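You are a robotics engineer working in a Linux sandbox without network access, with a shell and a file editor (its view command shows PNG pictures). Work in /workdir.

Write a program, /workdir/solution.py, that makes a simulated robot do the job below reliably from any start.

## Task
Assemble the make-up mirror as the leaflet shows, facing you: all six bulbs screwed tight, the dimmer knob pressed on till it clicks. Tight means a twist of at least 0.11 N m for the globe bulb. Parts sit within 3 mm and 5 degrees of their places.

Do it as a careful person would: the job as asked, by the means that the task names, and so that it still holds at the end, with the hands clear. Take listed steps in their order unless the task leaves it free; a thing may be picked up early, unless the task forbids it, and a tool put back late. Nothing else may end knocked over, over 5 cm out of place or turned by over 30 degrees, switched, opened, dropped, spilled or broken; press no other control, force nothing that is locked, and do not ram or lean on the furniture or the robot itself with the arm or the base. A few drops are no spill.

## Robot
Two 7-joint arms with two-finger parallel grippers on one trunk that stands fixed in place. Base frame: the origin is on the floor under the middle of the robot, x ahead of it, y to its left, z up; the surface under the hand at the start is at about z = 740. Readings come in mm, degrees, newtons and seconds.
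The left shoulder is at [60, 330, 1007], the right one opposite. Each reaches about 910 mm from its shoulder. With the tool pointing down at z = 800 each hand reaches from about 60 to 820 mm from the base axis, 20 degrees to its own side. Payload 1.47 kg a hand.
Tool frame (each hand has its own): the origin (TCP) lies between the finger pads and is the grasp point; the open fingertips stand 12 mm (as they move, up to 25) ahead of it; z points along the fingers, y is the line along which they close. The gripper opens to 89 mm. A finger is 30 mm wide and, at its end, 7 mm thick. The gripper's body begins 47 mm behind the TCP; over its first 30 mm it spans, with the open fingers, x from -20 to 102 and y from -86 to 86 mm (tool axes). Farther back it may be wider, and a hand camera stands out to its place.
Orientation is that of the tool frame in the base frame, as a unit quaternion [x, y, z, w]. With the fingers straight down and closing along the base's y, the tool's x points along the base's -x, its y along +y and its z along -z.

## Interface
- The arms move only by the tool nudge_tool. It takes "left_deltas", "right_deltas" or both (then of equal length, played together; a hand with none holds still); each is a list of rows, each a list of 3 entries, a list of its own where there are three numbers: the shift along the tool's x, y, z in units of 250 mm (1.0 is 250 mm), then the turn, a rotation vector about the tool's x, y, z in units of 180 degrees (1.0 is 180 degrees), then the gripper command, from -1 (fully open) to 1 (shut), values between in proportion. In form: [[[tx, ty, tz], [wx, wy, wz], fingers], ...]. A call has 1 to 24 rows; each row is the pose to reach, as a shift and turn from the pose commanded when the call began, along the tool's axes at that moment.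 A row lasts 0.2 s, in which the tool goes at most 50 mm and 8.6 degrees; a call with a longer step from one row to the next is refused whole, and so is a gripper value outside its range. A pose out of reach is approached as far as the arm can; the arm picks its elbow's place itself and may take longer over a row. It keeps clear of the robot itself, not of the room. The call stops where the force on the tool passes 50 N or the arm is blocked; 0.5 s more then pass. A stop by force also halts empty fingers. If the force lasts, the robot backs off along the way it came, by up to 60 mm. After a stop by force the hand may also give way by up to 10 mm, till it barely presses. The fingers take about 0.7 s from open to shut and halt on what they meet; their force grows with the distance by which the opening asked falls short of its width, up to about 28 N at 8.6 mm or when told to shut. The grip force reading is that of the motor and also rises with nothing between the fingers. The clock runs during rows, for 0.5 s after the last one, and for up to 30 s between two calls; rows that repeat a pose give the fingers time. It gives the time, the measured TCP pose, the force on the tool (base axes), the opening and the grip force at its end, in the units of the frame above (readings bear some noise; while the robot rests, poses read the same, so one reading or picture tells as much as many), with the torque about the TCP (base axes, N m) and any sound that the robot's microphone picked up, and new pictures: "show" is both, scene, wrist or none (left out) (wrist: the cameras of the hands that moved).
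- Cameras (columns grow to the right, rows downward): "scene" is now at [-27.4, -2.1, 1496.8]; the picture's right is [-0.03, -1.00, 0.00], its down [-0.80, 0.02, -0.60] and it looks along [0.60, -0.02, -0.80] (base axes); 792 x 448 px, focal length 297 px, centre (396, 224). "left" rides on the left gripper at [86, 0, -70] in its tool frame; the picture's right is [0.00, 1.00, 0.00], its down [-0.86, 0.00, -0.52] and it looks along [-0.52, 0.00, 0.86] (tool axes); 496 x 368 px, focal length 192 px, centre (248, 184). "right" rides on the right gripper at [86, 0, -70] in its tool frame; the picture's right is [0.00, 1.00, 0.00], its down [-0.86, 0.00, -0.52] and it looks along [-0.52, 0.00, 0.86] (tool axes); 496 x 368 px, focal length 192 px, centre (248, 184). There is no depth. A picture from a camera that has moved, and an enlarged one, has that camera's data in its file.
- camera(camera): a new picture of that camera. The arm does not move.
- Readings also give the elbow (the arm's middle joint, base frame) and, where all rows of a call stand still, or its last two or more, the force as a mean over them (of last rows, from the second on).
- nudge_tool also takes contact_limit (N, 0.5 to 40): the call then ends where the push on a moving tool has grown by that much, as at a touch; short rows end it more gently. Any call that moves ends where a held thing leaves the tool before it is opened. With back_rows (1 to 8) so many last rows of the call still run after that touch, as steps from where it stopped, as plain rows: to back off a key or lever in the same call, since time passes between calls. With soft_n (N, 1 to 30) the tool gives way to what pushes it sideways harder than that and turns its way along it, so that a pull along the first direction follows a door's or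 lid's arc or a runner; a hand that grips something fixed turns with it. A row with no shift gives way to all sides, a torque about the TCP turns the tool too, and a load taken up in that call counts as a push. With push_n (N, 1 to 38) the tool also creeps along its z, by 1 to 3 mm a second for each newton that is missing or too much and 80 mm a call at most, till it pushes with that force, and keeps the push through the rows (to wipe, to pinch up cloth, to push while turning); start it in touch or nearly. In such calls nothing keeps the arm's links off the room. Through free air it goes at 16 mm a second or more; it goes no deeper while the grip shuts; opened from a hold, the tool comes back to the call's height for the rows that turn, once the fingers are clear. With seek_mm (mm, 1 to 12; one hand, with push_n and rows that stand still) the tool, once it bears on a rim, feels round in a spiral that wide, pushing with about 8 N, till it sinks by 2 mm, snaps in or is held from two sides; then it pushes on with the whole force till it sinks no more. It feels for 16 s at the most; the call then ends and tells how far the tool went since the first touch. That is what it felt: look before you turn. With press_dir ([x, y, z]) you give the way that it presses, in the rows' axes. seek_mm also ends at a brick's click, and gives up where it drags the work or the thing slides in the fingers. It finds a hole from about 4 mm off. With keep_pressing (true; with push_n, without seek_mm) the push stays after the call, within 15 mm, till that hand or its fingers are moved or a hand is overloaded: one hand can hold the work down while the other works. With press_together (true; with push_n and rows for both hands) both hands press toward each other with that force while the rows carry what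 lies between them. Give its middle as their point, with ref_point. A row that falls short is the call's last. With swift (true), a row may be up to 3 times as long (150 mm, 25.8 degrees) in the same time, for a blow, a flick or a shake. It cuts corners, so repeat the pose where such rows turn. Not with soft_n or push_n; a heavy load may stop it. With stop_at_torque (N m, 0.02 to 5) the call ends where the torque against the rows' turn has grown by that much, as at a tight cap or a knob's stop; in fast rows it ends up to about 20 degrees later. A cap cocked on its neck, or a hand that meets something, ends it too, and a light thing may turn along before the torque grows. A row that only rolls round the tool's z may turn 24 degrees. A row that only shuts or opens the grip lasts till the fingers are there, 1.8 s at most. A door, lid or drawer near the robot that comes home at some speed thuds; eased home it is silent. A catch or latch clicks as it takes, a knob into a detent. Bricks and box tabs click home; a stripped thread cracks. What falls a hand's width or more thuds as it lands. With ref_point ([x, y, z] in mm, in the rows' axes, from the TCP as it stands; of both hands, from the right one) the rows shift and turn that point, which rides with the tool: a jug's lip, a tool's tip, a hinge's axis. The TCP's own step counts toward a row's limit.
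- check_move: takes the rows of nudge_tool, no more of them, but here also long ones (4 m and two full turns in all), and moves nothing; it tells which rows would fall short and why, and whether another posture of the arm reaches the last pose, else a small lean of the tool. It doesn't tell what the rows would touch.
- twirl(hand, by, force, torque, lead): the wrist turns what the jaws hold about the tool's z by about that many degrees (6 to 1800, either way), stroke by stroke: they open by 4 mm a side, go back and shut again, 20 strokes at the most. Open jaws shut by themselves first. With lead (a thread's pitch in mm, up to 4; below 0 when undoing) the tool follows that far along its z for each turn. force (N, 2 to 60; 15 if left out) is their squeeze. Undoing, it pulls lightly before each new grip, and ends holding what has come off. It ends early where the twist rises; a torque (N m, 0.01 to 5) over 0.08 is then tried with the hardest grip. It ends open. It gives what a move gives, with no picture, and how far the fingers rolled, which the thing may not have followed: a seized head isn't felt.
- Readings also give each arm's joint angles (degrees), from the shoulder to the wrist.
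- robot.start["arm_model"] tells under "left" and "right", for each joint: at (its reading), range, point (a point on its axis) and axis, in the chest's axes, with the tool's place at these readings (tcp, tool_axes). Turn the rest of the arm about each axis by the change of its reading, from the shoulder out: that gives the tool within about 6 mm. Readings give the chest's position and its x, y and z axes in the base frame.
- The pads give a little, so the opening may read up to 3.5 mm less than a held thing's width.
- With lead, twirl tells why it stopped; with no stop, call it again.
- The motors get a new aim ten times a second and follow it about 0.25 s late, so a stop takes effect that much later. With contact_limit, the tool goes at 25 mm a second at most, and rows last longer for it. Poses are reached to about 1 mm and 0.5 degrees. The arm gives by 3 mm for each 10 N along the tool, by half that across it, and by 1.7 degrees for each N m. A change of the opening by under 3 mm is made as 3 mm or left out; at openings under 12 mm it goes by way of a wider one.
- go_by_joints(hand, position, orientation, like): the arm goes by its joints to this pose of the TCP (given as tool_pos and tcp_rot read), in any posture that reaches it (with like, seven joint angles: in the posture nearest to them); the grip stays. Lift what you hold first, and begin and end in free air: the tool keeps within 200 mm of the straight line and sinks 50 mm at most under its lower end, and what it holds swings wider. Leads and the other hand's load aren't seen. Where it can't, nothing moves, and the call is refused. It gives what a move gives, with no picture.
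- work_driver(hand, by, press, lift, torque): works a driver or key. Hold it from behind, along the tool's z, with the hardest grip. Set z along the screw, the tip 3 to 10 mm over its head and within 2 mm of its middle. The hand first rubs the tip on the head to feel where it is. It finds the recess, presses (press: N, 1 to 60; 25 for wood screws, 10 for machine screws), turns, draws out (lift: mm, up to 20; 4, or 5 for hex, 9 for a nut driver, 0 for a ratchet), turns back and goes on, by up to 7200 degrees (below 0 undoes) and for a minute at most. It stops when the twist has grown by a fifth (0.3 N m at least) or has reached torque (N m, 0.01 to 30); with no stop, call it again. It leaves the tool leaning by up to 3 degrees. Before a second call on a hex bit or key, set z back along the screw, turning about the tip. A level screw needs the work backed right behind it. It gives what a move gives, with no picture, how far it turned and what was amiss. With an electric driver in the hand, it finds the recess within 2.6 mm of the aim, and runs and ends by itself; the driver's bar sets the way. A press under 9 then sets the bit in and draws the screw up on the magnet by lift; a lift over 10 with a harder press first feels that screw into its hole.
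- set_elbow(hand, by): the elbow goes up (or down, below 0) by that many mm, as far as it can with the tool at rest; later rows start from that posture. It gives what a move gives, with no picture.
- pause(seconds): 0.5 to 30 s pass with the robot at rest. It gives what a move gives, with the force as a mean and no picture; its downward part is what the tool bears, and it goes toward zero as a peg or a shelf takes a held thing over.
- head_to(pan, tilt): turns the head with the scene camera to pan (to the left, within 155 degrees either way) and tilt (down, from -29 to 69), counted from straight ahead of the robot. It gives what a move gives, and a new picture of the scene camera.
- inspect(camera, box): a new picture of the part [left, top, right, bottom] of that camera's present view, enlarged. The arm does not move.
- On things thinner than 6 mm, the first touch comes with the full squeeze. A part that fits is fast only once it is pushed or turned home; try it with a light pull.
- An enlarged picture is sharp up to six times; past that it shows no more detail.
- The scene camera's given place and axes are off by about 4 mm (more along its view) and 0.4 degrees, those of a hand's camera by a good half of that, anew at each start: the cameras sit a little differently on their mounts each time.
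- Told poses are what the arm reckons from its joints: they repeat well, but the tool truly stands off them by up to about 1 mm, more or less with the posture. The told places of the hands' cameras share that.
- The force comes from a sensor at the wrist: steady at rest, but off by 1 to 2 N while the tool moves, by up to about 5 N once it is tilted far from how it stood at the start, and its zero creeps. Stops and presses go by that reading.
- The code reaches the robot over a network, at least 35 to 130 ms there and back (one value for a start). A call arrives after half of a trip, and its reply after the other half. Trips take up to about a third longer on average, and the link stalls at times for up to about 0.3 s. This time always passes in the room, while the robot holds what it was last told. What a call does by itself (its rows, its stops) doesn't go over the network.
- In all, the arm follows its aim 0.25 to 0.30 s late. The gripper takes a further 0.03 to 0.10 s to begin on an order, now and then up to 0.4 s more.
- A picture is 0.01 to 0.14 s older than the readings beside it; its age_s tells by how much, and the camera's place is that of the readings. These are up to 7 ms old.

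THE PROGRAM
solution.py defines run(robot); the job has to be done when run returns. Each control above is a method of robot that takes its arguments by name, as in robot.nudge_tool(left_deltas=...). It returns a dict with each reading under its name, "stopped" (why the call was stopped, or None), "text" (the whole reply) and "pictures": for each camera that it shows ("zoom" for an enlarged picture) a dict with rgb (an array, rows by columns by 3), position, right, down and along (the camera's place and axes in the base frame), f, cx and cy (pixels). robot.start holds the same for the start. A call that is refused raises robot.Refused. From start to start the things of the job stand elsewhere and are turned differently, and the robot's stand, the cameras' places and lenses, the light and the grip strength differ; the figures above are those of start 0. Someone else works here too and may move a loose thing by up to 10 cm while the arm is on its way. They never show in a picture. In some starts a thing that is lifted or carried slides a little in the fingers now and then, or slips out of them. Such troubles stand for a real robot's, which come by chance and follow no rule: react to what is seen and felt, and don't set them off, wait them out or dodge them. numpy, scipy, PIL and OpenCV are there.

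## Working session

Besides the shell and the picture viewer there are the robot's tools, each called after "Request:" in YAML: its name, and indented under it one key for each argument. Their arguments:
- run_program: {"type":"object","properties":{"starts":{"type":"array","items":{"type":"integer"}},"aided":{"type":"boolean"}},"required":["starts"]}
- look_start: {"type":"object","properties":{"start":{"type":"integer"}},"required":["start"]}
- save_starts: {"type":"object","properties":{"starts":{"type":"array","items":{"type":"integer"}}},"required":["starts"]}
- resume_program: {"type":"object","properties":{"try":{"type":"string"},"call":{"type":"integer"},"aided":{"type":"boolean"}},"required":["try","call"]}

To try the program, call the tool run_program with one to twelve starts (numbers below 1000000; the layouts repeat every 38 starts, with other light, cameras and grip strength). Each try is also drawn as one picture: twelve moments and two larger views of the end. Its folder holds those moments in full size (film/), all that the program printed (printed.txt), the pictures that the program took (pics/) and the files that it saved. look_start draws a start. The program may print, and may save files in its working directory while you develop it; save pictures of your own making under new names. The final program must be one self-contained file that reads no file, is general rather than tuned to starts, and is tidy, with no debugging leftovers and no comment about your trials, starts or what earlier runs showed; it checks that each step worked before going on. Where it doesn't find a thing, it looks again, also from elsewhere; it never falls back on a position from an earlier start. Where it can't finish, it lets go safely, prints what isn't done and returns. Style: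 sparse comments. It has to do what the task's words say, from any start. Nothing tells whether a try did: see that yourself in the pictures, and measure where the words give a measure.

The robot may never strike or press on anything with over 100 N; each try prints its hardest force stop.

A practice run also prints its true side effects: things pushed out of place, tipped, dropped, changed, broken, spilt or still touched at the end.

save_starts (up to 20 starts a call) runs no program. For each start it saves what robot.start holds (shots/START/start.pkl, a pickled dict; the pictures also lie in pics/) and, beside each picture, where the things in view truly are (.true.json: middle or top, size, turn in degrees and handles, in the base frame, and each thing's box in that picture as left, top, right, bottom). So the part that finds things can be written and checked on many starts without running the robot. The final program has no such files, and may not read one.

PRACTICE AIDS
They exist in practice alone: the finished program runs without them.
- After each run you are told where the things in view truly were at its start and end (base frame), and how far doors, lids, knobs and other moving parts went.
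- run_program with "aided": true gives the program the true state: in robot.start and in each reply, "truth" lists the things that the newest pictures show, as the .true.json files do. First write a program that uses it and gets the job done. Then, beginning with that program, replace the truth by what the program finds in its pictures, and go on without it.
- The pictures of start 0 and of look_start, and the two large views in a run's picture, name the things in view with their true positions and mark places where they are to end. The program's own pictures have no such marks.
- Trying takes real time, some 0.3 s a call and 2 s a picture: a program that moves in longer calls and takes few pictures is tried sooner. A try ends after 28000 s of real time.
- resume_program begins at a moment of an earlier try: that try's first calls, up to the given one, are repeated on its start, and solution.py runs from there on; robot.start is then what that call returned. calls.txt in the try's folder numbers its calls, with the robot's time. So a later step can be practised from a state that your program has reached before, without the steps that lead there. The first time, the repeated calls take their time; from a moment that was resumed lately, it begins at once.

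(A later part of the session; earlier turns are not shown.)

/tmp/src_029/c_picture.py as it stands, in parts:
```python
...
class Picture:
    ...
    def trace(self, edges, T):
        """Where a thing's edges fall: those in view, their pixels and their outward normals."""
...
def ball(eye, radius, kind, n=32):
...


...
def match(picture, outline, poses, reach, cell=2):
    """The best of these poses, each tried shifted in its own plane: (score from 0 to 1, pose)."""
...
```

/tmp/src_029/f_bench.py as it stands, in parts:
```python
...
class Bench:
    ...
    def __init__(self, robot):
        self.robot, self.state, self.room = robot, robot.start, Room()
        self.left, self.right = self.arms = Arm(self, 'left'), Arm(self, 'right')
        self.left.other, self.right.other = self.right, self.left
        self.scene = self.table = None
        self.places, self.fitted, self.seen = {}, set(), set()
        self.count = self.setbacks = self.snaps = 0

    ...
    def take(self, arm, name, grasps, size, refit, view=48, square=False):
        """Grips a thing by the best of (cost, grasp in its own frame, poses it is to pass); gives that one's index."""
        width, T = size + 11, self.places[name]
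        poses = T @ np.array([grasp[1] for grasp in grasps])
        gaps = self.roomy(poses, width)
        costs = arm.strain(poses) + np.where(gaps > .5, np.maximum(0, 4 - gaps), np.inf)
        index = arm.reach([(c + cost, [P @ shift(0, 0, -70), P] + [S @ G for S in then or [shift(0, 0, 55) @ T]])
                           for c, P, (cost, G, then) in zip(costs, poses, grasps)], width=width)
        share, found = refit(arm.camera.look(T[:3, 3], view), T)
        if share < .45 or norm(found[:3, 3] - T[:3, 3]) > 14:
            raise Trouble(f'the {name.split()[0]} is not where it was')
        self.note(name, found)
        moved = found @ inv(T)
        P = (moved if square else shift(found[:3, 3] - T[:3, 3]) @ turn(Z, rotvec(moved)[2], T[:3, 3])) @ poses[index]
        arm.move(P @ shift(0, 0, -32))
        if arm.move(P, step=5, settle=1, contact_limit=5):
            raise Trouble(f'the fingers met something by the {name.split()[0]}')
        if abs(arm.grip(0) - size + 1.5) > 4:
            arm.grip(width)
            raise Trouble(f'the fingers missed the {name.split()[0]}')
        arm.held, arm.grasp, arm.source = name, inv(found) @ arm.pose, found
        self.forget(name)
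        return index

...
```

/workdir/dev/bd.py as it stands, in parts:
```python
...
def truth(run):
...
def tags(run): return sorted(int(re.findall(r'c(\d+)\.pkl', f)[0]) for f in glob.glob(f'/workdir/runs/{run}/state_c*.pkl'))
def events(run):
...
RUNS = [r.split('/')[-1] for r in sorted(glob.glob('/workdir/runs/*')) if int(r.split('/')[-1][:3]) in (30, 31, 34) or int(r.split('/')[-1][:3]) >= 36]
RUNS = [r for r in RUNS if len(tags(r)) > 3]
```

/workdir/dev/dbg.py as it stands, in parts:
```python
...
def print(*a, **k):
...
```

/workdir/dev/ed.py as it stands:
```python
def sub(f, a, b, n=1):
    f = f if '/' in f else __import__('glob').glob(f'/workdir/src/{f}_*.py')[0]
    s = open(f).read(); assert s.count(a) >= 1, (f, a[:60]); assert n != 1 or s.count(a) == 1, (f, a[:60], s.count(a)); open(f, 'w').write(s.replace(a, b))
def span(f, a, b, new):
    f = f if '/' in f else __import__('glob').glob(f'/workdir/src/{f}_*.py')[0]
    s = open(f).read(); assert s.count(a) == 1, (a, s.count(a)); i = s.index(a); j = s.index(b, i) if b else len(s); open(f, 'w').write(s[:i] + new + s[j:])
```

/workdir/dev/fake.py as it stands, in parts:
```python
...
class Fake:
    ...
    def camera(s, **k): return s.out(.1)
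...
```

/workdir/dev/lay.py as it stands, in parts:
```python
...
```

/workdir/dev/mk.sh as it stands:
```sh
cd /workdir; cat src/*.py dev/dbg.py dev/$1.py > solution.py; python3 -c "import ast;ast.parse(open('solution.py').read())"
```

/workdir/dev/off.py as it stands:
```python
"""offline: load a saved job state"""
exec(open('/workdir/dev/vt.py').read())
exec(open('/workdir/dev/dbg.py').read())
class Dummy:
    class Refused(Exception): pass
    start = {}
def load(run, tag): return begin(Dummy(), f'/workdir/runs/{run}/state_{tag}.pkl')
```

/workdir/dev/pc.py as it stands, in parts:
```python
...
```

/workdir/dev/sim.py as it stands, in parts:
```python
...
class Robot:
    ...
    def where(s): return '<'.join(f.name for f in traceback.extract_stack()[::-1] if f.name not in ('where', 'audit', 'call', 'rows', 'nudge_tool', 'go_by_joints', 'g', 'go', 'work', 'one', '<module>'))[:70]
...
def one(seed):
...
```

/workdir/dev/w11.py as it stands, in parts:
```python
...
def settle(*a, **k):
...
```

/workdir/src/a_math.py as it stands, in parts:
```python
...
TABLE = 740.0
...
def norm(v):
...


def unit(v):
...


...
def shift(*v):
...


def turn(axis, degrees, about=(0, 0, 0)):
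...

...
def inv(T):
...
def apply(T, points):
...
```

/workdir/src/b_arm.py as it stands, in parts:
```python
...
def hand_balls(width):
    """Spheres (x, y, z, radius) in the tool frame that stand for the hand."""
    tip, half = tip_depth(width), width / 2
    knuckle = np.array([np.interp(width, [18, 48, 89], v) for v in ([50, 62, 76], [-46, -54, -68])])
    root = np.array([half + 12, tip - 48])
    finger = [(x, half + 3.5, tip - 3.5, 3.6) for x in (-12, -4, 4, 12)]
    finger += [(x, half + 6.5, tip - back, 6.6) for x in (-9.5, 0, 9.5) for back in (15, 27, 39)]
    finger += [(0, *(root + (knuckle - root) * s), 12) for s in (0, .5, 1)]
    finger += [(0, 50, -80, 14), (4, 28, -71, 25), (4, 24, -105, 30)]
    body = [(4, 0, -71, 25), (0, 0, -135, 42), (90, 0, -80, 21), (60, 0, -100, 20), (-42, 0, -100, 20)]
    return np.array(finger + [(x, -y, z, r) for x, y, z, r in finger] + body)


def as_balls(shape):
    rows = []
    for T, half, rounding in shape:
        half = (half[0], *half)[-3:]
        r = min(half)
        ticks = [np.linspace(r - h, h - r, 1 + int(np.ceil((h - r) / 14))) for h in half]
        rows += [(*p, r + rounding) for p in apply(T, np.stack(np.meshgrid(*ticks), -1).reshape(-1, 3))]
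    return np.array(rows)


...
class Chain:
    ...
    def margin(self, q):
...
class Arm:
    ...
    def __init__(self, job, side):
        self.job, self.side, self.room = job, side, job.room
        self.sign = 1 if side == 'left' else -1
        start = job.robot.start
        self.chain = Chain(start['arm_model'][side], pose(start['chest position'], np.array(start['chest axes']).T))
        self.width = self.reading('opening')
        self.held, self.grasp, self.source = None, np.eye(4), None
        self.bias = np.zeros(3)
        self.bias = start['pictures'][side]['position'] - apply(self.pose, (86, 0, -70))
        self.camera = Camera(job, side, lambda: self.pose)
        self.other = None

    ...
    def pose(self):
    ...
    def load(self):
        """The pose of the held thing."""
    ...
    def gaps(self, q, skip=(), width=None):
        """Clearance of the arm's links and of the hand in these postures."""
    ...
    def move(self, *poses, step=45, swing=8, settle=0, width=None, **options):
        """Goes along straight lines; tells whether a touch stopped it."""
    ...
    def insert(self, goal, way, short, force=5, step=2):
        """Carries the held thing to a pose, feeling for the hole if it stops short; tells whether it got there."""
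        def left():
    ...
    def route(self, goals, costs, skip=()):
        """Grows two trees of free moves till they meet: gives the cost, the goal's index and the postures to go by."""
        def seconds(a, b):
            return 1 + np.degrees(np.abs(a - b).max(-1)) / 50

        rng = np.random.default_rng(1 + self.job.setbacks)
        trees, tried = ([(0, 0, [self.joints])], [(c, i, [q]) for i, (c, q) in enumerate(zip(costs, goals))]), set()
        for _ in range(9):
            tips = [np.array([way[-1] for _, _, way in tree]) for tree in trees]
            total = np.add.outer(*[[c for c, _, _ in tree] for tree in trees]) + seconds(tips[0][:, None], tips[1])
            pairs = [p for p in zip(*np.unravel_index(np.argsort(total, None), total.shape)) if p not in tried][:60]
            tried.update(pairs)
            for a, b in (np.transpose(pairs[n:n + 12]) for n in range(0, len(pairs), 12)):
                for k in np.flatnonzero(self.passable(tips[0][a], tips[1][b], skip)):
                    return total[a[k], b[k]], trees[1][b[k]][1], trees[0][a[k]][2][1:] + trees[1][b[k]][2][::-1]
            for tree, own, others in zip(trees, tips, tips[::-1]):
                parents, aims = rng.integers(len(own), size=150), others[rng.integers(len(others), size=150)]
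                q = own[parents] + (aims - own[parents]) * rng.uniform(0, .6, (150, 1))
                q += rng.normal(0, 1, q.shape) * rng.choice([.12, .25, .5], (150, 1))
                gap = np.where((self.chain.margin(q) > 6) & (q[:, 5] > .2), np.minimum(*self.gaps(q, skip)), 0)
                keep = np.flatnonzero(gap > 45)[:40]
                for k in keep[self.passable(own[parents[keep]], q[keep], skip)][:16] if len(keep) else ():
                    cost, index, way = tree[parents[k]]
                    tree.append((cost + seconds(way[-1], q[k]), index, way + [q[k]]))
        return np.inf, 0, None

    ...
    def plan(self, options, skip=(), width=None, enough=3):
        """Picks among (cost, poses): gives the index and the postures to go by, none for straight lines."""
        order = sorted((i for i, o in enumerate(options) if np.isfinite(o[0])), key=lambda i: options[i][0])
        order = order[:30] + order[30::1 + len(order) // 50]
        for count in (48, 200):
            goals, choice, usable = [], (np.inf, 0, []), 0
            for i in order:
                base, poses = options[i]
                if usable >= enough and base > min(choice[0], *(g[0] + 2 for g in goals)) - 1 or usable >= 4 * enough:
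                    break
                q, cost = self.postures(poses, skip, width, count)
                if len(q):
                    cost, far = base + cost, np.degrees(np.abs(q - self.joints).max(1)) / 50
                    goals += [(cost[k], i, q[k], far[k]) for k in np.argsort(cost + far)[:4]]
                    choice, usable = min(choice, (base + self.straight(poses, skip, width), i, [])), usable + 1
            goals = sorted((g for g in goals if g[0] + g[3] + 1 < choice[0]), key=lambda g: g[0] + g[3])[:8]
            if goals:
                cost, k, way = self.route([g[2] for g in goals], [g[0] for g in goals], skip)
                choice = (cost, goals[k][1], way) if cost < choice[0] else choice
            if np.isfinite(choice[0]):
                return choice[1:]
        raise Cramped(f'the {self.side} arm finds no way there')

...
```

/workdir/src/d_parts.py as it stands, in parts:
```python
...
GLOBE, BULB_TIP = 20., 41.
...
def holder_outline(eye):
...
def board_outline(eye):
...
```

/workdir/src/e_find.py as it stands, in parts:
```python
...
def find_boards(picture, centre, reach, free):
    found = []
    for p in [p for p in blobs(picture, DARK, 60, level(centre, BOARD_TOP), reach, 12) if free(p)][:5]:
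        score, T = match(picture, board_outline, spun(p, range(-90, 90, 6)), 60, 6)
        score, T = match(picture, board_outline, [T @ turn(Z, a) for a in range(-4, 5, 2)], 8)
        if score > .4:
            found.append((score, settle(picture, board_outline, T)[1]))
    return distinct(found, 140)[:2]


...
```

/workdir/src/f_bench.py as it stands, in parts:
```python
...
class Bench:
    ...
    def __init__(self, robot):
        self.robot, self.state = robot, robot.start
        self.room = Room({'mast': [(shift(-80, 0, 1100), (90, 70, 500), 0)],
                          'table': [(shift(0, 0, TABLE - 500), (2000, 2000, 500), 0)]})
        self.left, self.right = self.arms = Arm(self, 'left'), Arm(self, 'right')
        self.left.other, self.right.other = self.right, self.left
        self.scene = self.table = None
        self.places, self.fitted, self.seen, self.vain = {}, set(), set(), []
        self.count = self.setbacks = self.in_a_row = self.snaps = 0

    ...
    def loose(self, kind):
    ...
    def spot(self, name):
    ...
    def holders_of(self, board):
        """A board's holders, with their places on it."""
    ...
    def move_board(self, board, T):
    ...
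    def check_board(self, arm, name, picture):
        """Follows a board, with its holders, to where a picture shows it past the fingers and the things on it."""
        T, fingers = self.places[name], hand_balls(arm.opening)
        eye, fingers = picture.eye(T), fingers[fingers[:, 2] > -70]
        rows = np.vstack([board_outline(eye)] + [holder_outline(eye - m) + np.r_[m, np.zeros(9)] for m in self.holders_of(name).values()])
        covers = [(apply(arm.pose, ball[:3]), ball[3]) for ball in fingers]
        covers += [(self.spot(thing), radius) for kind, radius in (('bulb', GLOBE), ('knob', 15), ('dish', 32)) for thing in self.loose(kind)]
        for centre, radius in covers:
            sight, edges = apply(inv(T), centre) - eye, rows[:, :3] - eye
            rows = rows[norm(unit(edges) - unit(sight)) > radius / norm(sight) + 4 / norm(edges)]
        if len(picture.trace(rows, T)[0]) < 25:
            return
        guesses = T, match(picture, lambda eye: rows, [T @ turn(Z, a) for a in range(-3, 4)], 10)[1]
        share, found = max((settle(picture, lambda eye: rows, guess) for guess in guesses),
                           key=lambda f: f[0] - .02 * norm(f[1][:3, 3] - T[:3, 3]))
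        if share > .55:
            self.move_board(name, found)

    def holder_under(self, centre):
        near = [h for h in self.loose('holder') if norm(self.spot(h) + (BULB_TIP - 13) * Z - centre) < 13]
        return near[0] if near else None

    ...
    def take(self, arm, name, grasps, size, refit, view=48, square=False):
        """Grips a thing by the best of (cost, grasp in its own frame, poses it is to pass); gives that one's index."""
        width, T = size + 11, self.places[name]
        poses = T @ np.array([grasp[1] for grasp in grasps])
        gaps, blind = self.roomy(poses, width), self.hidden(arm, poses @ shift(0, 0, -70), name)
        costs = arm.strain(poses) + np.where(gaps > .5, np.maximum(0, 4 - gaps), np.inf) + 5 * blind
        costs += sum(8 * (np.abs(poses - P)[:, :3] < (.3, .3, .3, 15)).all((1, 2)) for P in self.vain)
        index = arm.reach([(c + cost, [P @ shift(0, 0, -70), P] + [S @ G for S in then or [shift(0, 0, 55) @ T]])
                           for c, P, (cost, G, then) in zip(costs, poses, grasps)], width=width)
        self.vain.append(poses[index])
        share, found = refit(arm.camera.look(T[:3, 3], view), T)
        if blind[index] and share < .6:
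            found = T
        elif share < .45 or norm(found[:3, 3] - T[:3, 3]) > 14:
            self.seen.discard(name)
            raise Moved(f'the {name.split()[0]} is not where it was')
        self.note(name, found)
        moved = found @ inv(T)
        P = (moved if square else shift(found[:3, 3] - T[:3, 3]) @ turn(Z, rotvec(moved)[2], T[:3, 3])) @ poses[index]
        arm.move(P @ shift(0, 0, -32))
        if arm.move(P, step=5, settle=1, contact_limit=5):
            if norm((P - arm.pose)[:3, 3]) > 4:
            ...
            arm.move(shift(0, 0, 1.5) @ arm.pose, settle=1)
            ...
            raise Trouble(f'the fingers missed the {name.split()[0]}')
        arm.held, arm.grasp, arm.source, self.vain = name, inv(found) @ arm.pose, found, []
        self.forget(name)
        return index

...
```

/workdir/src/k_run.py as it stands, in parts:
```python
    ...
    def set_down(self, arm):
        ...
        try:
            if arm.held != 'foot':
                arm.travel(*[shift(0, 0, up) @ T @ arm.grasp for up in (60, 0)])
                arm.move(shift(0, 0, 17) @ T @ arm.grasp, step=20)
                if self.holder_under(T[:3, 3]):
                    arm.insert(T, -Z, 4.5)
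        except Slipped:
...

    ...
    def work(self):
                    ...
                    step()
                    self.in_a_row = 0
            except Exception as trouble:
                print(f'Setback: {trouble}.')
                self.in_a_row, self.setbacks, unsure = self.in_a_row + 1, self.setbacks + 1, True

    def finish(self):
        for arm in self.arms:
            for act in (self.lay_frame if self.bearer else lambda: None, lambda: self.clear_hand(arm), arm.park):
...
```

```bash
cd /workdir; cat > /tmp/p.py <<'EOF'
exec(open('dev/ed.py').read())
sub('e', """        score, T = match(picture, board_outline, [T @ turn(Z, a) for a in range(-4, 5, 2)], 8)
        if score > .4:
""", """        for span, cell in ((45, 3), (8, 2)):
            score, T = match(picture, board_outline, [T @ turn(Z, a) for a in range(-4, 5, 2)], span, cell)
        if score > .52:
""")
EOF
python3 /tmp/p.py
cat > /tmp/q.py <<'EOF'
exec(open('/workdir/dev/bd.py').read())
rng=np.random.default_rng(0)
def rows_of(job, arm_pose, name, picture, T):
    fingers = hand_balls(89)
    eye, fingers = picture.eye(T), fingers[fingers[:, 2] > -70]
    rows = np.vstack([board_outline(eye)] + [holder_outline(eye - m) + np.r_[m, np.zeros(9)] for m in job.holders_of(name).values()])
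    covers = [(apply(arm_pose, ball[:3]), ball[3]) for ball in fingers]
    covers += [(job.spot(thing), radius) for kind, radius in (('bulb', GLOBE), ('knob', 15), ('dish', 32)) for thing in job.loose(kind)]
    for centre, radius in covers:
        sight, edges = apply(inv(T), centre) - eye, rows[:, :3] - eye
        rows = rows[norm(unit(edges) - unit(sight)) > radius / norm(sight) + 4 / norm(edges)]
    return rows
for run in RUNS:
    B=truth(run)
    if not B or run=='036_start50': continue
    for k,c,f in [e for e in events(run) if e[0]!='scene'][:5]:
        t=max([x for x in tags(run) if x<c] or [0])
        if not t: continue
        job=load(run,f'c{t}'); arm=getattr(job,k); p=pic(f[0], arm.camera)
        d=json.load(open(f[0].replace('.png','.json'))); P=p.told@inv(arm.camera.offset)
        name=min(job.loose('board'), key=lambda n: norm(job.spot(n)-P[:3,3])); T0=job.places[name]
        b=min(B,key=lambda b: norm(b[:2,3]-T0[:2,3])); T0=pose(b[:3,3],T0[:3,:3]); job.move_board(name,T0)
        out=[]
        for e in ((0,0),(26,0),(-26,0),(0,20),(-30,-30)):
            T=shift(*e,0)@T0; job.move_board(name,T)
            rows=rows_of(job,P,name,p,T); ed=p.trace(rows,T)[0]
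            if len(ed)<25: out.append('few'); continue
            guesses=[T]+[match(p, lambda eye: rows, [T @ turn(Z, a) for a in range(-3, 4)], r, c)[1] for r,c in ((10,2),(45,2.5))]
            share, found = max((settle(p, lambda eye: rows, g) for g in guesses), key=lambda f: f[0] - .004 * norm(f[1][:3, 3] - T[:3, 3]))
            s0=settle(p, lambda eye: rows, T)[0]
            out.append(f'{s0:.2f}>{share:.2f}:{norm(found[:2,3]-b[:2,3]):.0f}')
            if e==(0,0): out[-1]=f'n{len(ed)}h{(ed[:,2]>12).sum()} '+out[-1]
        print(run,c,k[0],' '.join(out))
EOF
python3 /tmp/q.py
```

```text
030_start1 44 r n88h61 0.98>0.98:1 0.41>0.41:27 0.34>0.91:1 0.14>0.88:1 0.04>0.87:1
030_start1 67 l n147h116 0.99>0.99:2 0.16>0.95:2 0.19>0.96:2 0.23>0.93:2 0.11>0.91:2
030_start1 121 r n108h78 0.62>0.62:0 0.29>0.76:0 0.30>0.89:60 0.12>0.62:0 0.05>0.83:60
030_start1 169 l n93h76 0.99>0.99:2 0.12>0.72:2 0.16>0.91:2 0.12>0.83:2 0.09>0.87:2
030_start1 204 l few few few few few
030_start3 56 r n141h106 0.99>0.99:3 0.19>0.96:3 0.22>0.94:3 0.23>0.94:3 0.05>0.92:3
030_start3 80 l n117h80 1.00>1.00:2 0.19>0.78:2 0.25>0.96:2 0.15>0.83:2 0.11>0.82:2
030_start3 115 l n122h80 0.67>0.67:1 0.18>0.72:1 0.23>0.72:1 0.16>0.72:1 0.13>0.66:1
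030_start3 148 r n42h27 1.00>1.00:3 0.15>0.17:24 0.05>0.90:3 few 0.11>0.12:41
030_start6 46 r n156h117 1.00>1.00:2 0.15>0.99:2 0.24>0.99:2 0.18>0.99:2 0.07>0.97:2
030_start6 74 l n152h116 0.98>0.98:2 0.28>0.95:2 0.18>0.96:2 0.20>0.96:2 0.15>0.93:2
030_start6 136 r n118h78 1.00>1.00:3 0.14>0.85:3 0.27>0.79:3 0.17>0.98:3 0.07>0.74:3
030_start6 172 l n151h116 0.98>0.98:2 0.30>0.96:2 0.23>0.96:2 0.19>0.98:2 0.08>0.94:2
031_start0 35 r n98h76 0.99>0.99:1 0.29>0.79:59 0.35>0.97:1 0.16>0.96:1 0.07>0.09:41
031_start0 68 r n107h72 1.00>1.00:1 0.23>0.66:1 0.32>0.95:1 0.18>0.87:1 0.04>0.87:1
031_start0 97 l n155h116 1.00>1.00:0 0.20>0.96:0 0.23>0.97:0 0.21>0.96:0 0.16>0.97:0
031_start0 148 l n83h64 0.31>0.78:4 0.09>0.11:25 0.13>0.81:4 0.15>0.78:4 0.19>0.81:4
031_start0 165 l few few few few few
031_start2 50 r n109h72 0.98>0.98:0 0.28>0.64:1 0.27>0.86:0 0.17>0.91:1 0.00>0.63:0
031_start2 76 l n151h109 0.99>0.99:1 0.22>0.92:1 0.27>1.00:1 0.19>0.92:1 0.12>0.98:1
031_start2 116 r n122h80 0.70>0.70:0 0.29>0.59:1 0.22>0.69:0 0.17>0.64:0 0.04>0.54:0
031_start2 164 l n36h16 1.00>1.00:3 0.42>0.69:3 0.43>1.00:4 0.30>1.00:3 few
031_start4 51 r n104h74 1.00>1.00:0 0.23>0.71:0 0.28>0.97:0 0.26>0.96:0 0.05>0.85:0
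031_start4 76 l n149h120 1.00>1.00:1 0.18>0.98:1 0.18>0.98:1 0.17>0.96:1 0.15>0.98:1
031_start4 111 r n148h112 0.70>0.70:1 0.17>0.69:1 0.21>0.67:2 0.19>0.62:1 0.03>0.67:2
031_start4 131 r n103h76 0.38>0.38:1 0.22>0.30:12 0.19>0.30:39 0.20>0.43:1 0.01>0.36:43
031_start4 165 l n95h80 0.66>0.66:2 0.13>0.54:7 0.14>0.60:3 0.17>0.62:2 0.11>0.67:2
031_start5 50 r n143h115 1.00>1.00:1 0.22>0.96:1 0.30>0.97:1 0.22>0.97:1 0.10>0.96:1
031_start5 75 l n125h90 0.99>0.99:1 0.20>0.85:1 0.22>0.96:1 0.15>0.86:1 0.14>0.87:1
031_start5 109 l n45h24 0.87>0.87:3 few 0.27>0.27:27 0.24>0.74:3 0.18>0.24:43
031_start5 175 r n139h113 0.47>0.47:1 0.20>0.50:61 0.32>0.44:1 0.13>0.26:13 0.08>0.45:1
031_start5 515 r n123h80 1.00>1.00:3 0.24>0.83:3 0.34>0.86:3 0.26>0.94:3 0.07>0.75:3
034_start4 85 r n126h101 1.00>1.00:0 0.23>0.96:0 0.20>0.98:0 0.23>0.99:0 0.03>0.96:0
034_start4 111 l n149h120 1.00>1.00:1 0.20>0.98:1 0.18>0.98:2 0.15>0.96:2 0.13>0.95:2
034_start4 136 r n141h111 0.98>0.98:1 0.19>0.94:1 0.22>0.92:1 0.16>0.95:1 0.05>0.93:1
034_start4 175 r n127h98 0.70>0.70:4 0.17>0.68:4 0.24>0.68:3 0.14>0.85:4 0.05>0.65:3
034_start4 216 l n95h80 0.66>0.66:2 0.13>0.65:1 0.15>0.57:2 0.14>0.61:3 0.13>0.65:1
034_start7 60 r n161h120 0.99>0.99:1 0.23>0.98:1 0.32>0.99:1 0.21>0.98:1 0.10>0.97:1
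034_start7 90 l n157h118 1.00>1.00:1 0.23>0.97:1 0.22>0.97:1 0.19>0.99:1 0.14>0.95:1
034_start7 146 r n128h88 0.71>0.71:2 0.27>0.67:2 0.31>0.62:2 0.21>0.62:2 0.11>0.63:2
034_start7 211 l n78h55 0.93>0.93:3 0.23>0.23:25 0.14>0.93:3 0.19>0.93:3 0.16>0.91:3
034_start7 237 l few few 0.16>0.43:2 0.21>0.49:2 0.20>0.41:1
034_start8 59 r n153h116 0.99>0.99:1 0.19>0.96:1 0.31>0.98:1 0.17>0.96:1 0.06>0.97:1
034_start8 86 l n89h60 1.00>1.00:1 0.20>0.88:59 0.20>0.82:1 0.14>0.80:1 0.10>0.72:1
034_start8 138 r few few few few few
034_start8 159 r n154h115 0.56>0.56:2 0.18>0.56:2 0.25>0.32:21 0.15>0.55:2 0.01>0.65:61
034_start8 184 l n98h74 0.99>0.99:1 0.16>0.75:1 0.19>0.94:1 0.14>0.91:1 0.15>0.71:1
034_start9 65 r n102h79 0.98>0.98:0 0.22>0.88:0 0.28>0.91:0 0.22>0.85:0 0.06>0.93:0
034_start9 91 l n121h80 0.99>0.99:2 0.21>0.79:2 0.27>0.98:2 0.16>0.83:2 0.15>0.82:2
034_start9 132 l few 0.18>0.20:24 few 0.28>0.33:17 few
034_start9 155 r n147h116 1.00>1.00:0 0.22>0.96:0 0.27>0.97:0 0.26>0.98:0 0.05>0.95:0
034_start9 195 r n158h117 0.60>0.60:1 0.20>0.62:1 0.21>0.57:1 0.16>0.55:1 0.08>0.84:61
036_start48 75 r n113h87 0.96>0.96:1 0.10>0.94:1 0.27>0.98:0 0.12>0.93:0 0.03>0.79:1
036_start48 104 l n111h84 0.98>0.98:1 0.30>0.94:1 0.26>0.83:1 0.21>0.97:1 0.14>0.93:1
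036_start48 160 r n152h110 0.51>0.51:1 0.19>0.53:1 0.12>0.46:59 0.10>0.54:1 0.04>0.55:1
036_start48 188 l n147h116 0.97>0.97:2 0.23>0.94:2 0.19>0.96:2 0.13>0.95:2 0.08>0.95:2
036_start48 218 l n150h117 0.96>0.96:1 0.21>0.93:1 0.24>0.96:1 0.14>0.97:1 0.09>0.93:1
036_start51 76 r n82h60 0.99>0.99:1 0.26>0.26:27 0.12>0.98:1 0.26>0.26:20 0.01>0.98:1
036_start51 103 l n149h120 0.97>0.97:1 0.06>0.95:1 0.07>0.95:1 0.09>0.92:1 0.02>0.87:1
036_start51 164 l n139h118 0.45>0.45:2 0.04>0.44:2 0.06>0.35:2 0.06>0.46:2 0.11>0.17:41
036_start51 201 l few few few few few
036_start51 231 r n113h96 0.64>0.65:2 0.14>0.63:2 0.11>0.63:2 0.14>0.67:2 0.04>0.63:2
036_start52 73 r n144h110 0.97>0.97:1 0.25>0.94:1 0.29>0.97:1 0.24>0.95:1 0.11>0.96:1
036_start52 98 r n145h110 1.00>1.00:1 0.31>0.96:1 0.26>0.98:1 0.19>0.99:1 0.12>0.95:1
036_start52 126 l n104h84 0.98>0.98:1 0.19>0.92:1 0.27>0.98:1 0.15>0.98:1 0.09>0.76:1
036_start52 191 r few few few few few
036_start52 217 r n110h85 0.97>0.97:2 0.18>0.98:2 0.29>0.97:2 0.24>0.95:2 0.04>0.99:2
```

```bash
cd /workdir; sed -n '486,580p;635,700p' runs/036_start52/log.txt | sed 's/ q=\[[^]]*\]//; s/like=\[[^]]*\]//; s/ T=\[[^]]*\]//' | grep -v "^#" | cut -c1-130; python3 - <<'EOF'
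import glob,re,numpy as np
E=[]
for f in glob.glob('/workdir/runs/03[0-6]_*/log.txt'):
    on=False
    for l in open(f):
        if l.startswith('>>'): on='look_round' in l
        m=re.match(r'\s+bulb \d+ at \[(.*?)\] err \[(.*?)\].*tilt (\S+)/(\d+)',l)
        if on and m:
            c=np.array(m[1].split(),float); e=np.array(m[2].split(),float)
            if float(m[3])==0 and int(m[4])<16 and c[2]!=778.3: E.append(c[2])
print(len(E), np.round(sorted(E),1))
EOF
```

```text
    bulb 27 at [592.5 -314.1 757.3] err [19.5 -10.1 -20.7] yaw -26.6/-17.0 tilt 0.0/0 (#390)
    bulb 33 at [572.6 -307.4 779.8] err [-0.4 -3.4 1.8] yaw -172.9/-17.0 tilt 20.8/0 (#390)
    bulb 31 at [471.5 -306.9 769.4] err [9.5 1.1 -3.6] yaw -26.6/-81.0 tilt 0.0/53 (#390)
    bulb 32 at [514.8 -329.7 763.9] err [-0.2 -0.7 -0.1] yaw -4.6/-119.0 tilt 62.9/69 (#390)
>> stand_bulb right bulb 32
!! stand_bulb: a bulb is hemmed in
>> look_round right
    bulb 31 at [471.9 -307.0 769.4] err [9.9 1.0 -3.6] yaw -26.6/-81.0 tilt 0.0/53 (#395)
    bulb 33 at [578.8 -303.2 781.2] err [5.8 0.8 3.2] yaw -71.4/-17.0 tilt 31.7/0 (#395)
    bulb 32 at [515.0 -329.5 765.0] err [-0.0 -0.5 1.0] yaw -2.2/-119.0 tilt 68.2/69 (#395)
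>> look_round right
    bulb 31 at [471.6 -307.2 769.2] err [9.6 0.8 -3.8] yaw -26.6/-81.0 tilt 0.0/53 (#400)
    bulb 33 at [567.1 -306.2 781.4] err [-5.9 -2.2 3.4] yaw 95.9/-17.0 tilt 35.8/0 (#400)
    bulb 32 at [514.6 -329.7 764.6] err [-0.4 -0.7 0.6] yaw -2.1/-119.0 tilt 67.8/69 (#400)
>> look_round right
    bulb 31 at [471.6 -306.9 768.9] err [9.6 1.1 -4.1] yaw -26.6/-81.0 tilt 0.0/53 (#405)
    bulb 33 at [567.3 -305.0 799.0] err [-5.7 -1.0 21.0] yaw 115.6/-17.0 tilt 145.1/0 (#405)
    bulb 32 at [514.9 -329.4 764.8] err [-0.1 -0.4 0.8] yaw -1.7/-119.0 tilt 68.3/69 (#405)
>> stand_bulb right bulb 33
>> take right bulb 33
   grasp [-0.6 -0.0 14.0] axis [-0.74 0.10 -0.66] tool [-0.24 0.07 -0.97]
>> check_hold right
   grasp [-0.8 0.0 15.0] axis [-0.79 0.09 -0.61]
    bulb 33 at [565.5 -305.0 852.5] err [-7.5 0.0 19.5] yaw 114.0/-17.0 tilt 140.6/0 (#412)
>> check_hold right
   grasp [-1.2 -0.1 14.3] axis [-0.80 0.07 -0.59]
    bulb 33 at [382.0 -473.0 816.6] err [16.0 14.0 -1.4] yaw -58.2/174.0 tilt 68.1/73 (#419)
>> stand_bulb right bulb 32
>> take right bulb 32
   grasp [-0.1 -0.0 13.3] axis [0.45 -0.00 0.89] tool [0.00 0.67 -0.74]
>> check_hold right
   grasp [-1.0 -0.1 14.1] axis [0.49 0.00 0.87]
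    bulb 32 at [514.4 -329.4 819.4] err [0.4 -0.4 0.4] yaw -2.4/-120.0 tilt 71.1/70 (#436)
>> check_hold right
   grasp [-0.9 -0.0 15.3] axis [0.49 0.00 0.87]
    bulb 32 at [540.8 -306.1 836.3] err [0.8 -0.1 0.3] yaw 3.5/-93.0 tilt 0.1/2 (#438)
>> look_round right
    bulb 33 at [366.4 -487.7 756.3] err [0.4 1.3 0.3] yaw 125.5/-172.0 tilt 69.5/69 (#453)
>> stand_bulb right bulb 33
>> take right bulb 33
   grasp [-0.3 -0.4 13.1] axis [0.64 0.00 0.77] tool [-0.40 -0.30 -0.87]
>> check_hold right
   grasp [-0.8 0.1 14.0] axis [0.66 -0.00 0.75]
    bulb 33 at [366.0 -487.2 811.0] err [1.0 1.8 -0.0] yaw 125.9/-170.0 tilt 71.4/69 (#460)
>> survey
    bulb 34 at [542.2 -305.5 778.3] err [1.2 0.5 0.3] yaw -26.6/-93.0 tilt 0.0/0 (#516)
    bulb 35 at [601.1 -304.5 778.3] err [0.1 0.5 0.3] yaw -26.6/149.0 tilt 0.0/0 (#516)
    bulb 36 at [478.2 173.7 778.3] err [1.2 1.7 0.3] yaw -26.6/-117.0 tilt 0.0/0 (#516)
    bulb 37 at [537.8 173.4 778.3] err [0.8 1.4 0.3] yaw -26.6/-171.0 tilt 0.0/0 (#516)
    bulb 38 at [601.1 180.8 778.3] err [2.1 3.8 0.3] yaw -26.6/97.0 tilt 0.0/13 (#516)
    bulb 39 at [479.3 -310.6 757.3] err [18.3 -3.6 -14.7] yaw -26.6/-81.0 tilt 0.0/50 (#516)
== saved c516 at call 516
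    knob at [583.1 -107.1 769.5] err [-0.9 -0.1 -0.5] yaw -89.8/-91.0 tilt 0.0/0 (#516)
>> fit_bulb
>> look_round right
    bulb 35 at [601.1 -304.5 778.3] err [0.1 0.5 0.3] yaw -26.6/149.0 tilt 0.0/0 (#523)
    bulb 34 at [540.7 -305.7 779.1] err [-0.3 0.3 1.1] yaw -26.6/-93.0 tilt 0.0/0 (#523)
    bulb 39 at [461.6 -306.4 773.7] err [0.6 0.6 1.7] yaw 82.6/-81.0 tilt 49.5/50 (#523)
>> stand_bulb right bulb 39
>> take right bulb 39
   grasp [-0.1 -0.3 14.2] axis [0.33 -0.00 0.94] tool [-0.50 -0.03 -0.86]
>> check_hold right
   grasp [-0.7 0.0 15.2] axis [0.38 -0.01 0.93]
    bulb 39 at [461.6 -306.3 828.0] err [0.6 0.7 -0.0] yaw 83.4/-81.0 tilt 52.3/50 (#534)
>> check_hold right
   grasp [-0.7 0.0 15.2] axis [0.37 -0.00 0.93]
    bulb 39 at [481.0 -307.5 838.2] err [0.0 0.5 1.2] yaw 33.1/-122.0 tilt 0.5/2 (#537)
>> take right bulb 39
   grasp [-0.8 -0.7 8.1] axis [0.00 0.00 1.00] tool [0.00 -0.00 -1.00]
   check_bulb: grasp [-1.04 -0.20 8.96] axis [0.015 -0.012 1.000]
   face_socket: (np.int64(210), 135)
   see_socket: 5 [611.9 -114.1 855.1] z [-1.000 -0.004 0.019] vs seat [-0.9 1.5 -2.8]
   check_bulb: grasp [-1.83 -0.46 8.19] axis [0.017 -0.015 1.000]
   standing_out: 37.6
61 [757.3 778.  778.  778.  778.  778.2 778.4 778.4 778.4 778.5 778.5 778.6
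 778.6 778.7 778.7 778.7 778.7 778.7 778.7 778.8 778.8 778.8 778.8 778.9
 778.9 778.9 778.9 778.9 779.1 779.1 779.1 779.2 779.2 779.2 779.2 779.2
 779.3 779.3 779.3 779.3 779.4 779.4 779.4 779.6 779.7 779.7 779.7 779.7
 779.7 779.7 779.8 779.9 779.9 779.9 779.9 780.  780.  780.2 780.2 780.3
 780.4]
```

```bash
cd /workdir; cat > /tmp/p.py <<'EOF'
exec(open('dev/ed.py').read())
sub('b', """    finger += [(0, 50, -80, 14), (4, 28, -71, 25), (4, 24, -105, 30)]
""", """    finger += [(0, 50, -80, 14), (4, 28, -71, 25), (4, 24, -105, 30)] + [(x, y, -52, 5) for x in (-16, 24) for y in (7, 21)]
""")
sub('b', """        order = sorted((i for i, o in enumerate(options) if np.isfinite(o[0])), key=lambda i: options[i][0])
""", """        options = [(cost + 8 * sum(alike(poses[0], T) for T in self.vain), poses) for cost, poses in options]
        order = sorted((i for i, o in enumerate(options) if np.isfinite(o[0])), key=lambda i: options[i][0])
""")
sub('b', """        self.held, self.grasp, self.source = None, np.eye(4), None
""", """        self.held, self.grasp, self.source, self.vain = None, np.eye(4), None, []
""")
sub('b', """def as_balls(shape):
""", """def alike(A, B):
    return (np.abs(A - B)[:3] < (.3, .3, .3, 90)).all()


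def as_balls(shape):
""")
sub('b', '''        """Picks among (cost, poses): gives the index and the postures to go by, none for straight lines."""
''', '''        """Picks among (cost, poses), shunning where it has just failed: gives the index and the postures to go by, if any."""
''')
sub('f', """        self.places, self.fitted, self.seen, self.vain = {}, set(), set(), []
""", """        self.places, self.fitted, self.seen = {}, set(), set()
""")
sub('f', """        costs += sum(8 * (np.abs(poses - P)[:, :3] < (.3, .3, .3, 15)).all((1, 2)) for P in self.vain)
""", "")
sub('f', """        self.vain.append(poses[index])
""", "")
sub('f', """        arm.held, arm.grasp, arm.source, self.vain = name, inv(found) @ arm.pose, found, []
""", """        arm.held, arm.grasp, arm.source = name, inv(found) @ arm.pose, found
""")
span('f', """        guesses = T, match(picture, lambda eye: rows,""", """    def holder_under""", """        for span, enough in ((10, .55), (45, .9)):
            guesses = T, match(picture, lambda eye: rows, [T @ turn(Z, a) for a in range(-3, 4)], span)[1]
            share, found = max((settle(picture, lambda eye: rows, guess) for guess in guesses),
                               key=lambda f: f[0] - .2 * norm(f[1][:3, 3] - T[:3, 3]) / span)
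            if share > enough:
                return self.move_board(name, found)

""")
sub('f', """        near = [h for h in self.loose('holder') if norm(self.spot(h) + (BULB_TIP - 13) * Z - centre) < 13]
""", """        near = [h for h in self.loose('holder') if norm((self.spot(h) + (BULB_TIP - 13) * Z - centre) / (13, 13, 6)) < 1]
""")
sub('g', "arm.insert(T, -Z, 4.5)", "arm.insert(T, -Z, 7)")
sub('k', "arm.insert(T, -Z, 4.5)", "arm.insert(T, -Z, 7)")
sub('k', """            if arm.held != 'foot':
""", """            if arm.held != 'foot':
                if arm.load[2, 3] < TABLE + 85:
                    arm.move(shift(0, 0, 30) @ arm.pose, step=5, contact_limit=8)
""")
sub('k', """                    self.in_a_row = 0
""", """                    self.in_a_row, self.left.vain, self.right.vain = 0, [], []
""")
sub('k', """                self.in_a_row, self.setbacks, unsure = self.in_a_row + 1, self.setbacks + 1, True
""", """                self.in_a_row, self.setbacks, unsure = self.in_a_row + 1, self.setbacks + 1, True
                for arm in self.arms:
                    arm.vain.append(arm.pose)
""")
EOF
python3 /tmp/p.py; grep -n -A14 "def check_board" src/f_bench.py | tail -3; grep -n -B8 -A5 "def holder_under" src/f_bench.py; cat dev/sims.sh; grep -n "def sub" -A12 dev/ed.py
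```

```text
255-        for span, enough in ((10, .55), (45, .9)):
256-            guesses = T, match(picture, lambda eye: rows, [T @ turn(Z, a) for a in range(-3, 4)], span)[1]
257-            share, found = max((settle(picture, lambda eye: rows, guess) for guess in guesses),
254-            return
255-        for span, enough in ((10, .55), (45, .9)):
256-            guesses = T, match(picture, lambda eye: rows, [T @ turn(Z, a) for a in range(-3, 4)], span)[1]
257-            share, found = max((settle(picture, lambda eye: rows, guess) for guess in guesses),
258-                               key=lambda f: f[0] - .2 * norm(f[1][:3, 3] - T[:3, 3]) / span)
259-            if share > enough:
260-                return self.move_board(name, found)
261-
262:    def holder_under(self, centre):
263-        near = [h for h in self.loose('holder') if norm((self.spot(h) + (BULB_TIP - 13) * Z - centre) / (13, 13, 6)) < 1]
264-        return near[0] if near else None
265-
266-    # -- taking and putting
267-
# usage: sims.sh seeds...  (two at a time)
cd /workdir; echo "$@" | tr ' ' '\n' | xargs -P 2 -n 1 python3 dev/sim.py 2>&1 | cut -c1-330 | grep -v '^ *$' | awk '{k=$0; sub(/\([0-9]+ /,"(",k)} k!=p && k!=pp {print} {pp=p; p=k}'
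1:def sub(f, a, b, n=1):
2-    f = f if '/' in f else __import__('glob').glob(f'/workdir/src/{f}_*.py')[0]
3-    s = open(f).read(); assert s.count(a) >= 1, (f, a[:60]); assert n != 1 or s.count(a) == 1, (f, a[:60], s.count(a)); open(f, 'w').write(s.replace(a, b))
4-def span(f, a, b, new):
5-    f = f if '/' in f else __import__('glob').glob(f'/workdir/src/{f}_*.py')[0]
6-    s = open(f).read(); assert s.count(a) == 1, (a, s.count(a)); i = s.index(a); j = s.index(b, i) if b else len(s); open(f, 'w').write(s[:i] + new + s[j:])
```

```bash
cd /workdir
timeout 560 sh dev/sims.sh 12 14 10 13 4 7 15 16 17 18 2>&1 | tail -40
```

```text
12 [ 368. -109.] foot [698. -89.] t=1034 cpu=72 rB| rF66 {opts=0 ik=0 follow=0 margin=0 pace=0 arm=0 hand=0} rB lay rK lD lB| lB| lB| rB| rB| rB k5:135 rB k3:300 rB k1:300 lB k4:135 lB k2:300 lB k0:300 lean lean OK
14 [272. -61.] foot [606. -41.] t=1074 cpu=93 rF34 rK lD rB| rB lay rB| rB| lB| lB lay lB| lB| rB k5:135 rB k3:300 rB k1:300 lB k4:135 lB k2:300 lB k0:300 lean lean OK
10 [176.  38.] foot [495.  28.] t=1045 cpu=72 lF34 rK lD rB| rB| rB| lB| lB| lB| rB k5:135 rB k3:300 rB k1:300 lB k4:135 lB k2:300 lB k0:300 lean lean OK
13 [272. -58.] foot [608. -38.] t=985 cpu=73 lF34 rK lD lB| lB| lB| rB| rB| rB| rB k5:135 rB k3:300 rB k1:300 lB k4:135 lB k2:300 lB k0:300 lean lean OK
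4 [323.  38.] foot [665.  18.] t=1008 cpu=64 rF34 rK lD rB| rB| rB| lB| lB| lB| lB k4:135 lB k2:300 lB k0:300 rB k5:135 rB k3:300 rB k1:300 lean lean OK
7 [278.  32.] foot [598.  12.] t=1043 cpu=67 rF34 rK lD rB| rB| rB| lB| lB| lB {opts=10 ik=129 follow=129 margin=121 pace=121 arm=121 hand=121} 
    !Setback: the left arm finds no way there. (186 plan<plan<reach<stand_bulb<stand_bulbs<fit_frame<work)
    !Setback: the left arm finds no way back. (192 park<survey<work)
     lB| rB k5:135 rB k3:300 rB k1:300 lB k4:105 lB k2:300 lB k0:300 lean lean OK
15 [272.  38.] foot [604.   8.] t=1071 cpu=65 lB lay rB| lF34 rK lD lB| lB lay lB| rB| rB| lB| lB k4:135 lB k2:300 lB k0:255 rB k5:135 rB k3:300 rB k1:300 lean lean OK
16 [ 281. -115.] foot [575. -95.] t=1045 cpu=67 rF34 rK lD lB| lB| lB lay lB| rB| rB| rB| lB k4:135 lB k2:300 lB k0:300 rB k5:135 rB k3:300 rB k1:300 lean lean OK
17 [179. -67.] foot [506. -47.] t=1055 cpu=64 rF34 rK lD rB| rB| rB lay rB| lB| lB lay lB| lB k4:135 lB k2:300 lB k0:300 rB k5:135 rB k3:300 rB k1:300 lean lean OK
18 [272.  26.] foot [608.   6.] t=1041 cpu=60 rB| lF34 rK lD rB| rB| lB| lB| lB| lB k4:135 lB k2:300 lB k0:300 rB k5:135 rB k3:300 rB k1:300 lean lean OK
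```

```bash
cd /workdir; wc -l dev/sim.py; sed -n 1,200p dev/sim.py | grep -n -E "argv|environ|log|def " | head -50
```

```text
152 dev/sim.py
1:"""offline: the whole job on a kinematic robot with perfect sight; tests logic and planning. usage: sim.py seeds..."""
6:VERBOSE = os.environ.get('V')
8:    def __init__(w, seed):
13:        def g(k): return [(np.array(t['centre']) + off, t['yaw'], t['tilt']) for t in L if k in t['name']]
38:    def __init__(s, w):
42:    def out(s, dt):
47:    def where(s): return '<'.join(f.name for f in traceback.extract_stack()[::-1] if f.name not in ('where', 'audit', 'call', 'rows', 'nudge_tool', 'go_by_joints', 'g', 'go', 'work', 'one', '<module>'))[:70]
48:    def audit(s, h, path):
53:    def nudge_tool(s, **k):
72:    def go_by_joints(s, hand, position, orientation, like):
76:    def head_to(s, **k): return {**s.out(1), 'pictures': {'scene': s.start['pictures']['scene']}}
78:    def __init__(s, shot, camera): s.camera, s.told, s.f, s.middle = camera, camera.carrier() @ camera.offset, 300, np.zeros(2)
81:def near(L, p): return min(L, key=lambda T: norm(T[:3, 3] - p))
99:def wrap_(cls, name, after):
101:    def g(s, *a, **k):
104:def taken(job, _, arm, name, *a):
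106:    W.round.pop(name, None); W.log.append(f'{arm.side[0]}{name[0].upper()}' + (f'{a[1]:.0f}' if name == 'foot' else ''))
107:def put(job, name, arm, *a):
110:        lay = not job.holder_under(T[:3, 3]); W.bulbs.append(turn(Z, W.rng.normal(0, 30) * lay, T[:3, 3]) @ T); W.log.append('lay' if lay else '|')
113:def back(job, name, arm):
118:def plan(s, options, skip=(), width=None):
128:        W.log.append('{' + ' '.join(f'{k}={v}' for k, v in st.items()) + '}')
129:        if os.environ.get('STOP'): globals().update(A=s, OPT=options, SKIP=skip, WIDTH=width); raise KeyboardInterrupt
132:def tighten(self, arm, k, first, span):
134:    self.tight.add(k); arm.move(arm.pose @ shift(0, 0, -65), step=25); W.log.append(f'k{k}:{span}'); self.robot.t += 50
136:def _lean(job):
137:    W.leans = getattr(W, 'leans', 0) + 1; W.log.append('lean'); return 4 * (W.leans < 2)
139:def one(seed):
141:    W = World(seed); W.log = []; robot = Robot(W); job = robot.job = Job(robot); t = time.process_time()
143:    print = lambda *a: (W.log.append(f'\n    !{a[0]} ({robot.calls} {"<".join(f.name for f in traceback.extract_tb(sys.exc_info()[2])[::-1])[:90]})\n    ') if sys.exc_info()[2] else W.log.append(a[0][:60])) if not a[0].startswith('#') else builtins.print(*a)
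147:    except Exception: W.log.append(traceback.format_exc()[-900:])
149:    print(f'{seed} {W.table[:2]} foot {W.foot[:2, 3].round()} t={robot.t:.0f} cpu={time.process_time() - t:.0f}', ' '.join(W.log).replace(' |', '|').replace('The mirror is assembled and all six bulbs are tight.', 'OK'), *(['\n    '] + robot.notes[:6] if robot.notes else []), flush=True)
152:    for s in sys.argv[1:]: job = one(int(s))
```

```bash
cd /workdir; sed -n 118,152p dev/sim.py | cut -c1-260; cat > /tmp/q.py <<'EOF'
import os,sys
os.environ['STOP']='1'; sys.argv=['x']
exec(open('/workdir/dev/sim.py').read())
try: one(7)
except KeyboardInterrupt: pass
import builtins; P=builtins.print
a=A; q=a.joints
P(np.degrees(q).round(), a.pose[:3,3], a.pose[:3,2], a.held, a.gaps(q[None]), a.chain.margin(q[None]))
for n in a.room.things:
    g=a.gaps(q[None], [m for m in a.room.things if m!=n])
    if min(g[0][0],g[1][0])<30: P(n,g)
EOF
timeout 500 python3 /tmp/q.py 2>&1 | tail
```

```text
def plan(s, options, skip=(), width=None):
    try: return _plan(s, options, skip, width)
    except Cramped:
        O = sorted([o for o in options if np.isfinite(o[0])], key=lambda o: o[0]); st = dict(opts=len(O), ik=0, follow=0, margin=0, pace=0, arm=0, hand=0)
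        for base, poses in O[:60:3]:
            rng = np.random.default_rng(0); q = s.chain.solve(poses[0], np.radians(rng.uniform([-110, -50, -150, 40, -170, -60, -170], [110, 90, 150, 150, 170, 150, 170], (48, 7)))); st['ik'] += len(q)
            if not len(q): continue
            P, miss = s.chain.follow(q, between(poses, 30, 8)); ok = miss < .5; st['follow'] += ok.sum(); ok &= s.chain.margin(P).min(1) > 3; st['margin'] += ok.sum()
            ok &= np.degrees(np.abs(np.diff(P, axis=1)).max((1, 2), initial=0)) < 25; st['pace'] += ok.sum()
            if ok.any(): a, h = s.gaps(P[ok], skip, width); st['arm'] += (a.min(1) > 8).sum(); st['hand'] += ((a.min(1) > 8) & (h[:, 0] > 2)).sum()
        W.log.append('{' + ' '.join(f'{k}={v}' for k, v in st.items()) + '}')
        if os.environ.get('STOP'): globals().update(A=s, OPT=options, SKIP=skip, WIDTH=width); raise KeyboardInterrupt
        raise
Arm.plan = plan
def tighten(self, arm, k, first, span):
    self.regrip(arm, k, first); arm.roll(span); arm.grip(49); arm.roll(-span); arm.grip(0) if 0 else None; arm.roll(W.rng.uniform(30, span))
    self.tight.add(k); arm.move(arm.pose @ shift(0, 0, -65), step=25); W.log.append(f'k{k}:{span}'); self.robot.t += 50
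Job.tighten = tighten
def _lean(job):
    W.leans = getattr(W, 'leans', 0) + 1; W.log.append('lean'); return 4 * (W.leans < 2)
Job.frame_lean = _lean
def one(seed):
    global W, print
    W = World(seed); W.log = []; robot = Robot(W); job = robot.job = Job(robot); t = time.process_time()
    import builtins
    print = lambda *a: (W.log.append(f'\n    !{a[0]} ({robot.calls} {"<".join(f.name for f in traceback.extract_tb(sys.exc_info()[2])[::-1])[:90]})\n    ') if sys.exc_info()[2] else W.log.append(a[0][:60])) if not a[0].startswith('#') else builtins.print(*a)
    for a in job.arms: a.bias = np.zeros(3)
    try: job.work(); job.finish()
    except KeyboardInterrupt: pass
    except Exception: W.log.append(traceback.format_exc()[-900:])
    print = builtins.print
    print(f'{seed} {W.table[:2]} foot {W.foot[:2, 3].round()} t={robot.t:.0f} cpu={time.process_time() - t:.0f}', ' '.join(W.log).replace(' |', '|').replace('The mirror is assembled and all six bulbs are tight.', 'OK'), *(['\n    '] + robot.notes[:6] if robot.
    return job
if __name__ == '__main__':
    for s in sys.argv[1:]: job = one(int(s))
7 [278.  32.] foot [598.  12.] t=290 cpu=29 rF34 rK lD rB| rB| rB| lB| lB| lB {opts=10 ik=129 follow=129 margin=121 pace=121 arm=121 hand=121}
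[ -53.   18.   28.  150. -122.  -39.   25.] [348.99 234.7  825.24] [ 0.17 -0.65 -0.74] bulb 16 (array([177.54]), array([6.72])) [31.39]
frame (array([177.54]), array([6.72]))
rest (array([177.54]), array([28.28]))
```

```bash
cd /workdir; cat > /tmp/p.py <<'EOF'
exec(open('dev/ed.py').read())
sub('b', """                gap = np.where((self.chain.margin(q) > 6) & (q[:, 5] > .2), np.minimum(*self.gaps(q, skip)), 0)
""", """                sound = (self.chain.margin(q) > 6) & (q[:, 5] > np.minimum(.2, own[parents, 5] - .2))
                gap = np.where(sound, np.minimum(*self.gaps(q, skip)), 0)
""")
EOF
python3 /tmp/p.py; timeout 560 sh dev/sims.sh 7 19 0 1 2 3 5 6 8 9 2>&1 | tail -40
```

```text
19 [224.  35.] foot [539.  15.] t=1046 cpu=92 lB| lF34 rK lD rB| rB| rB| lB| lB lay lB| lB k4:135 lB k2:300 lB k0:300 rB k5:135 rB k3:300 rB k1:300 lean lean OK
7 [278.  32.] foot [598.  12.] t=1024 cpu=103 rF34 rK lD rB| rB| rB| lB| lB| lB| rB k5:135 rB k3:300 rB k1:300 lB k4:135 lB k2:300 lB k0:300 lean lean OK
0 [269.  35.] foot [606.  15.] t=983 cpu=72 rB| rF34 rK lD lB| lB| rB| rB| lB| lB k4:135 lB k2:300 lB k0:300 rB k5:135 rB k3:300 rB k1:300 lean lean OK
1 [ 275. -118.] foot [595. -98.] t=1030 cpu=71 rF34 rK lD rB| rB| rB| lB| lB| lB| rB k5:135 rB k3:300 rB k1:300 lB k4:135 lB k2:300 lB k0:300 lean lean OK
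2 [224.  38.] foot [545.  18.] t=999 cpu=66 lF34 rK lD rB| rB| lB| lB| lB| lB k4:135 lB k2:300 lB k0:300 rB k5:135 rB k3:300 rB k1:300 lean lean OK
3 [ 221. -115.] foot [ 556. -145.] t=1037 cpu=86 rF34 rK lD lB| lB| rB| rB| rB| lB lay lB| lB k4:135 lB k2:300 lB k0:300 rB k5:105 rB k3:300 rB k1:300 lean lean OK
5 [218.  41.] foot [587.  21.] t=1011 cpu=68 lF34 rK lD lB| lB| lB| rB| rB| rB| lB k4:135 lB k2:300 lB k0:300 rB k5:135 rB k3:300 rB k1:300 lean lean OK
6 [182.  86.] foot [511.  66.] t=1040 cpu=70 lF34 rK lD lB| rB| rB| rB| lB| lB lay lB| lB k4:135 lB k2:300 lB k0:300 rB k5:135 rB k3:300 rB k1:300 lean lean OK
9 [ 272. -121.] foot [633. -61.] t=962 cpu=63 rF34 rK lD lB| lB| rB| rB| rB| lB k4:135 lB k2:300 lB k0:300 rB k5:135 rB k3:255 rB k1:300 lean lean OK
8 [230.  80.] foot [523.  60.] t=1013 cpu=108 rF34 rK lD rB| rB lay rB| rB| lB| lB| lB k4:135 lB k2:300 lB k0:300 rB k5:135 rB k3:300 rB k1:300 lean lean OK
```

```bash
cd /workdir; sh dev/mk.sh e16
```

```text
(no output)
```

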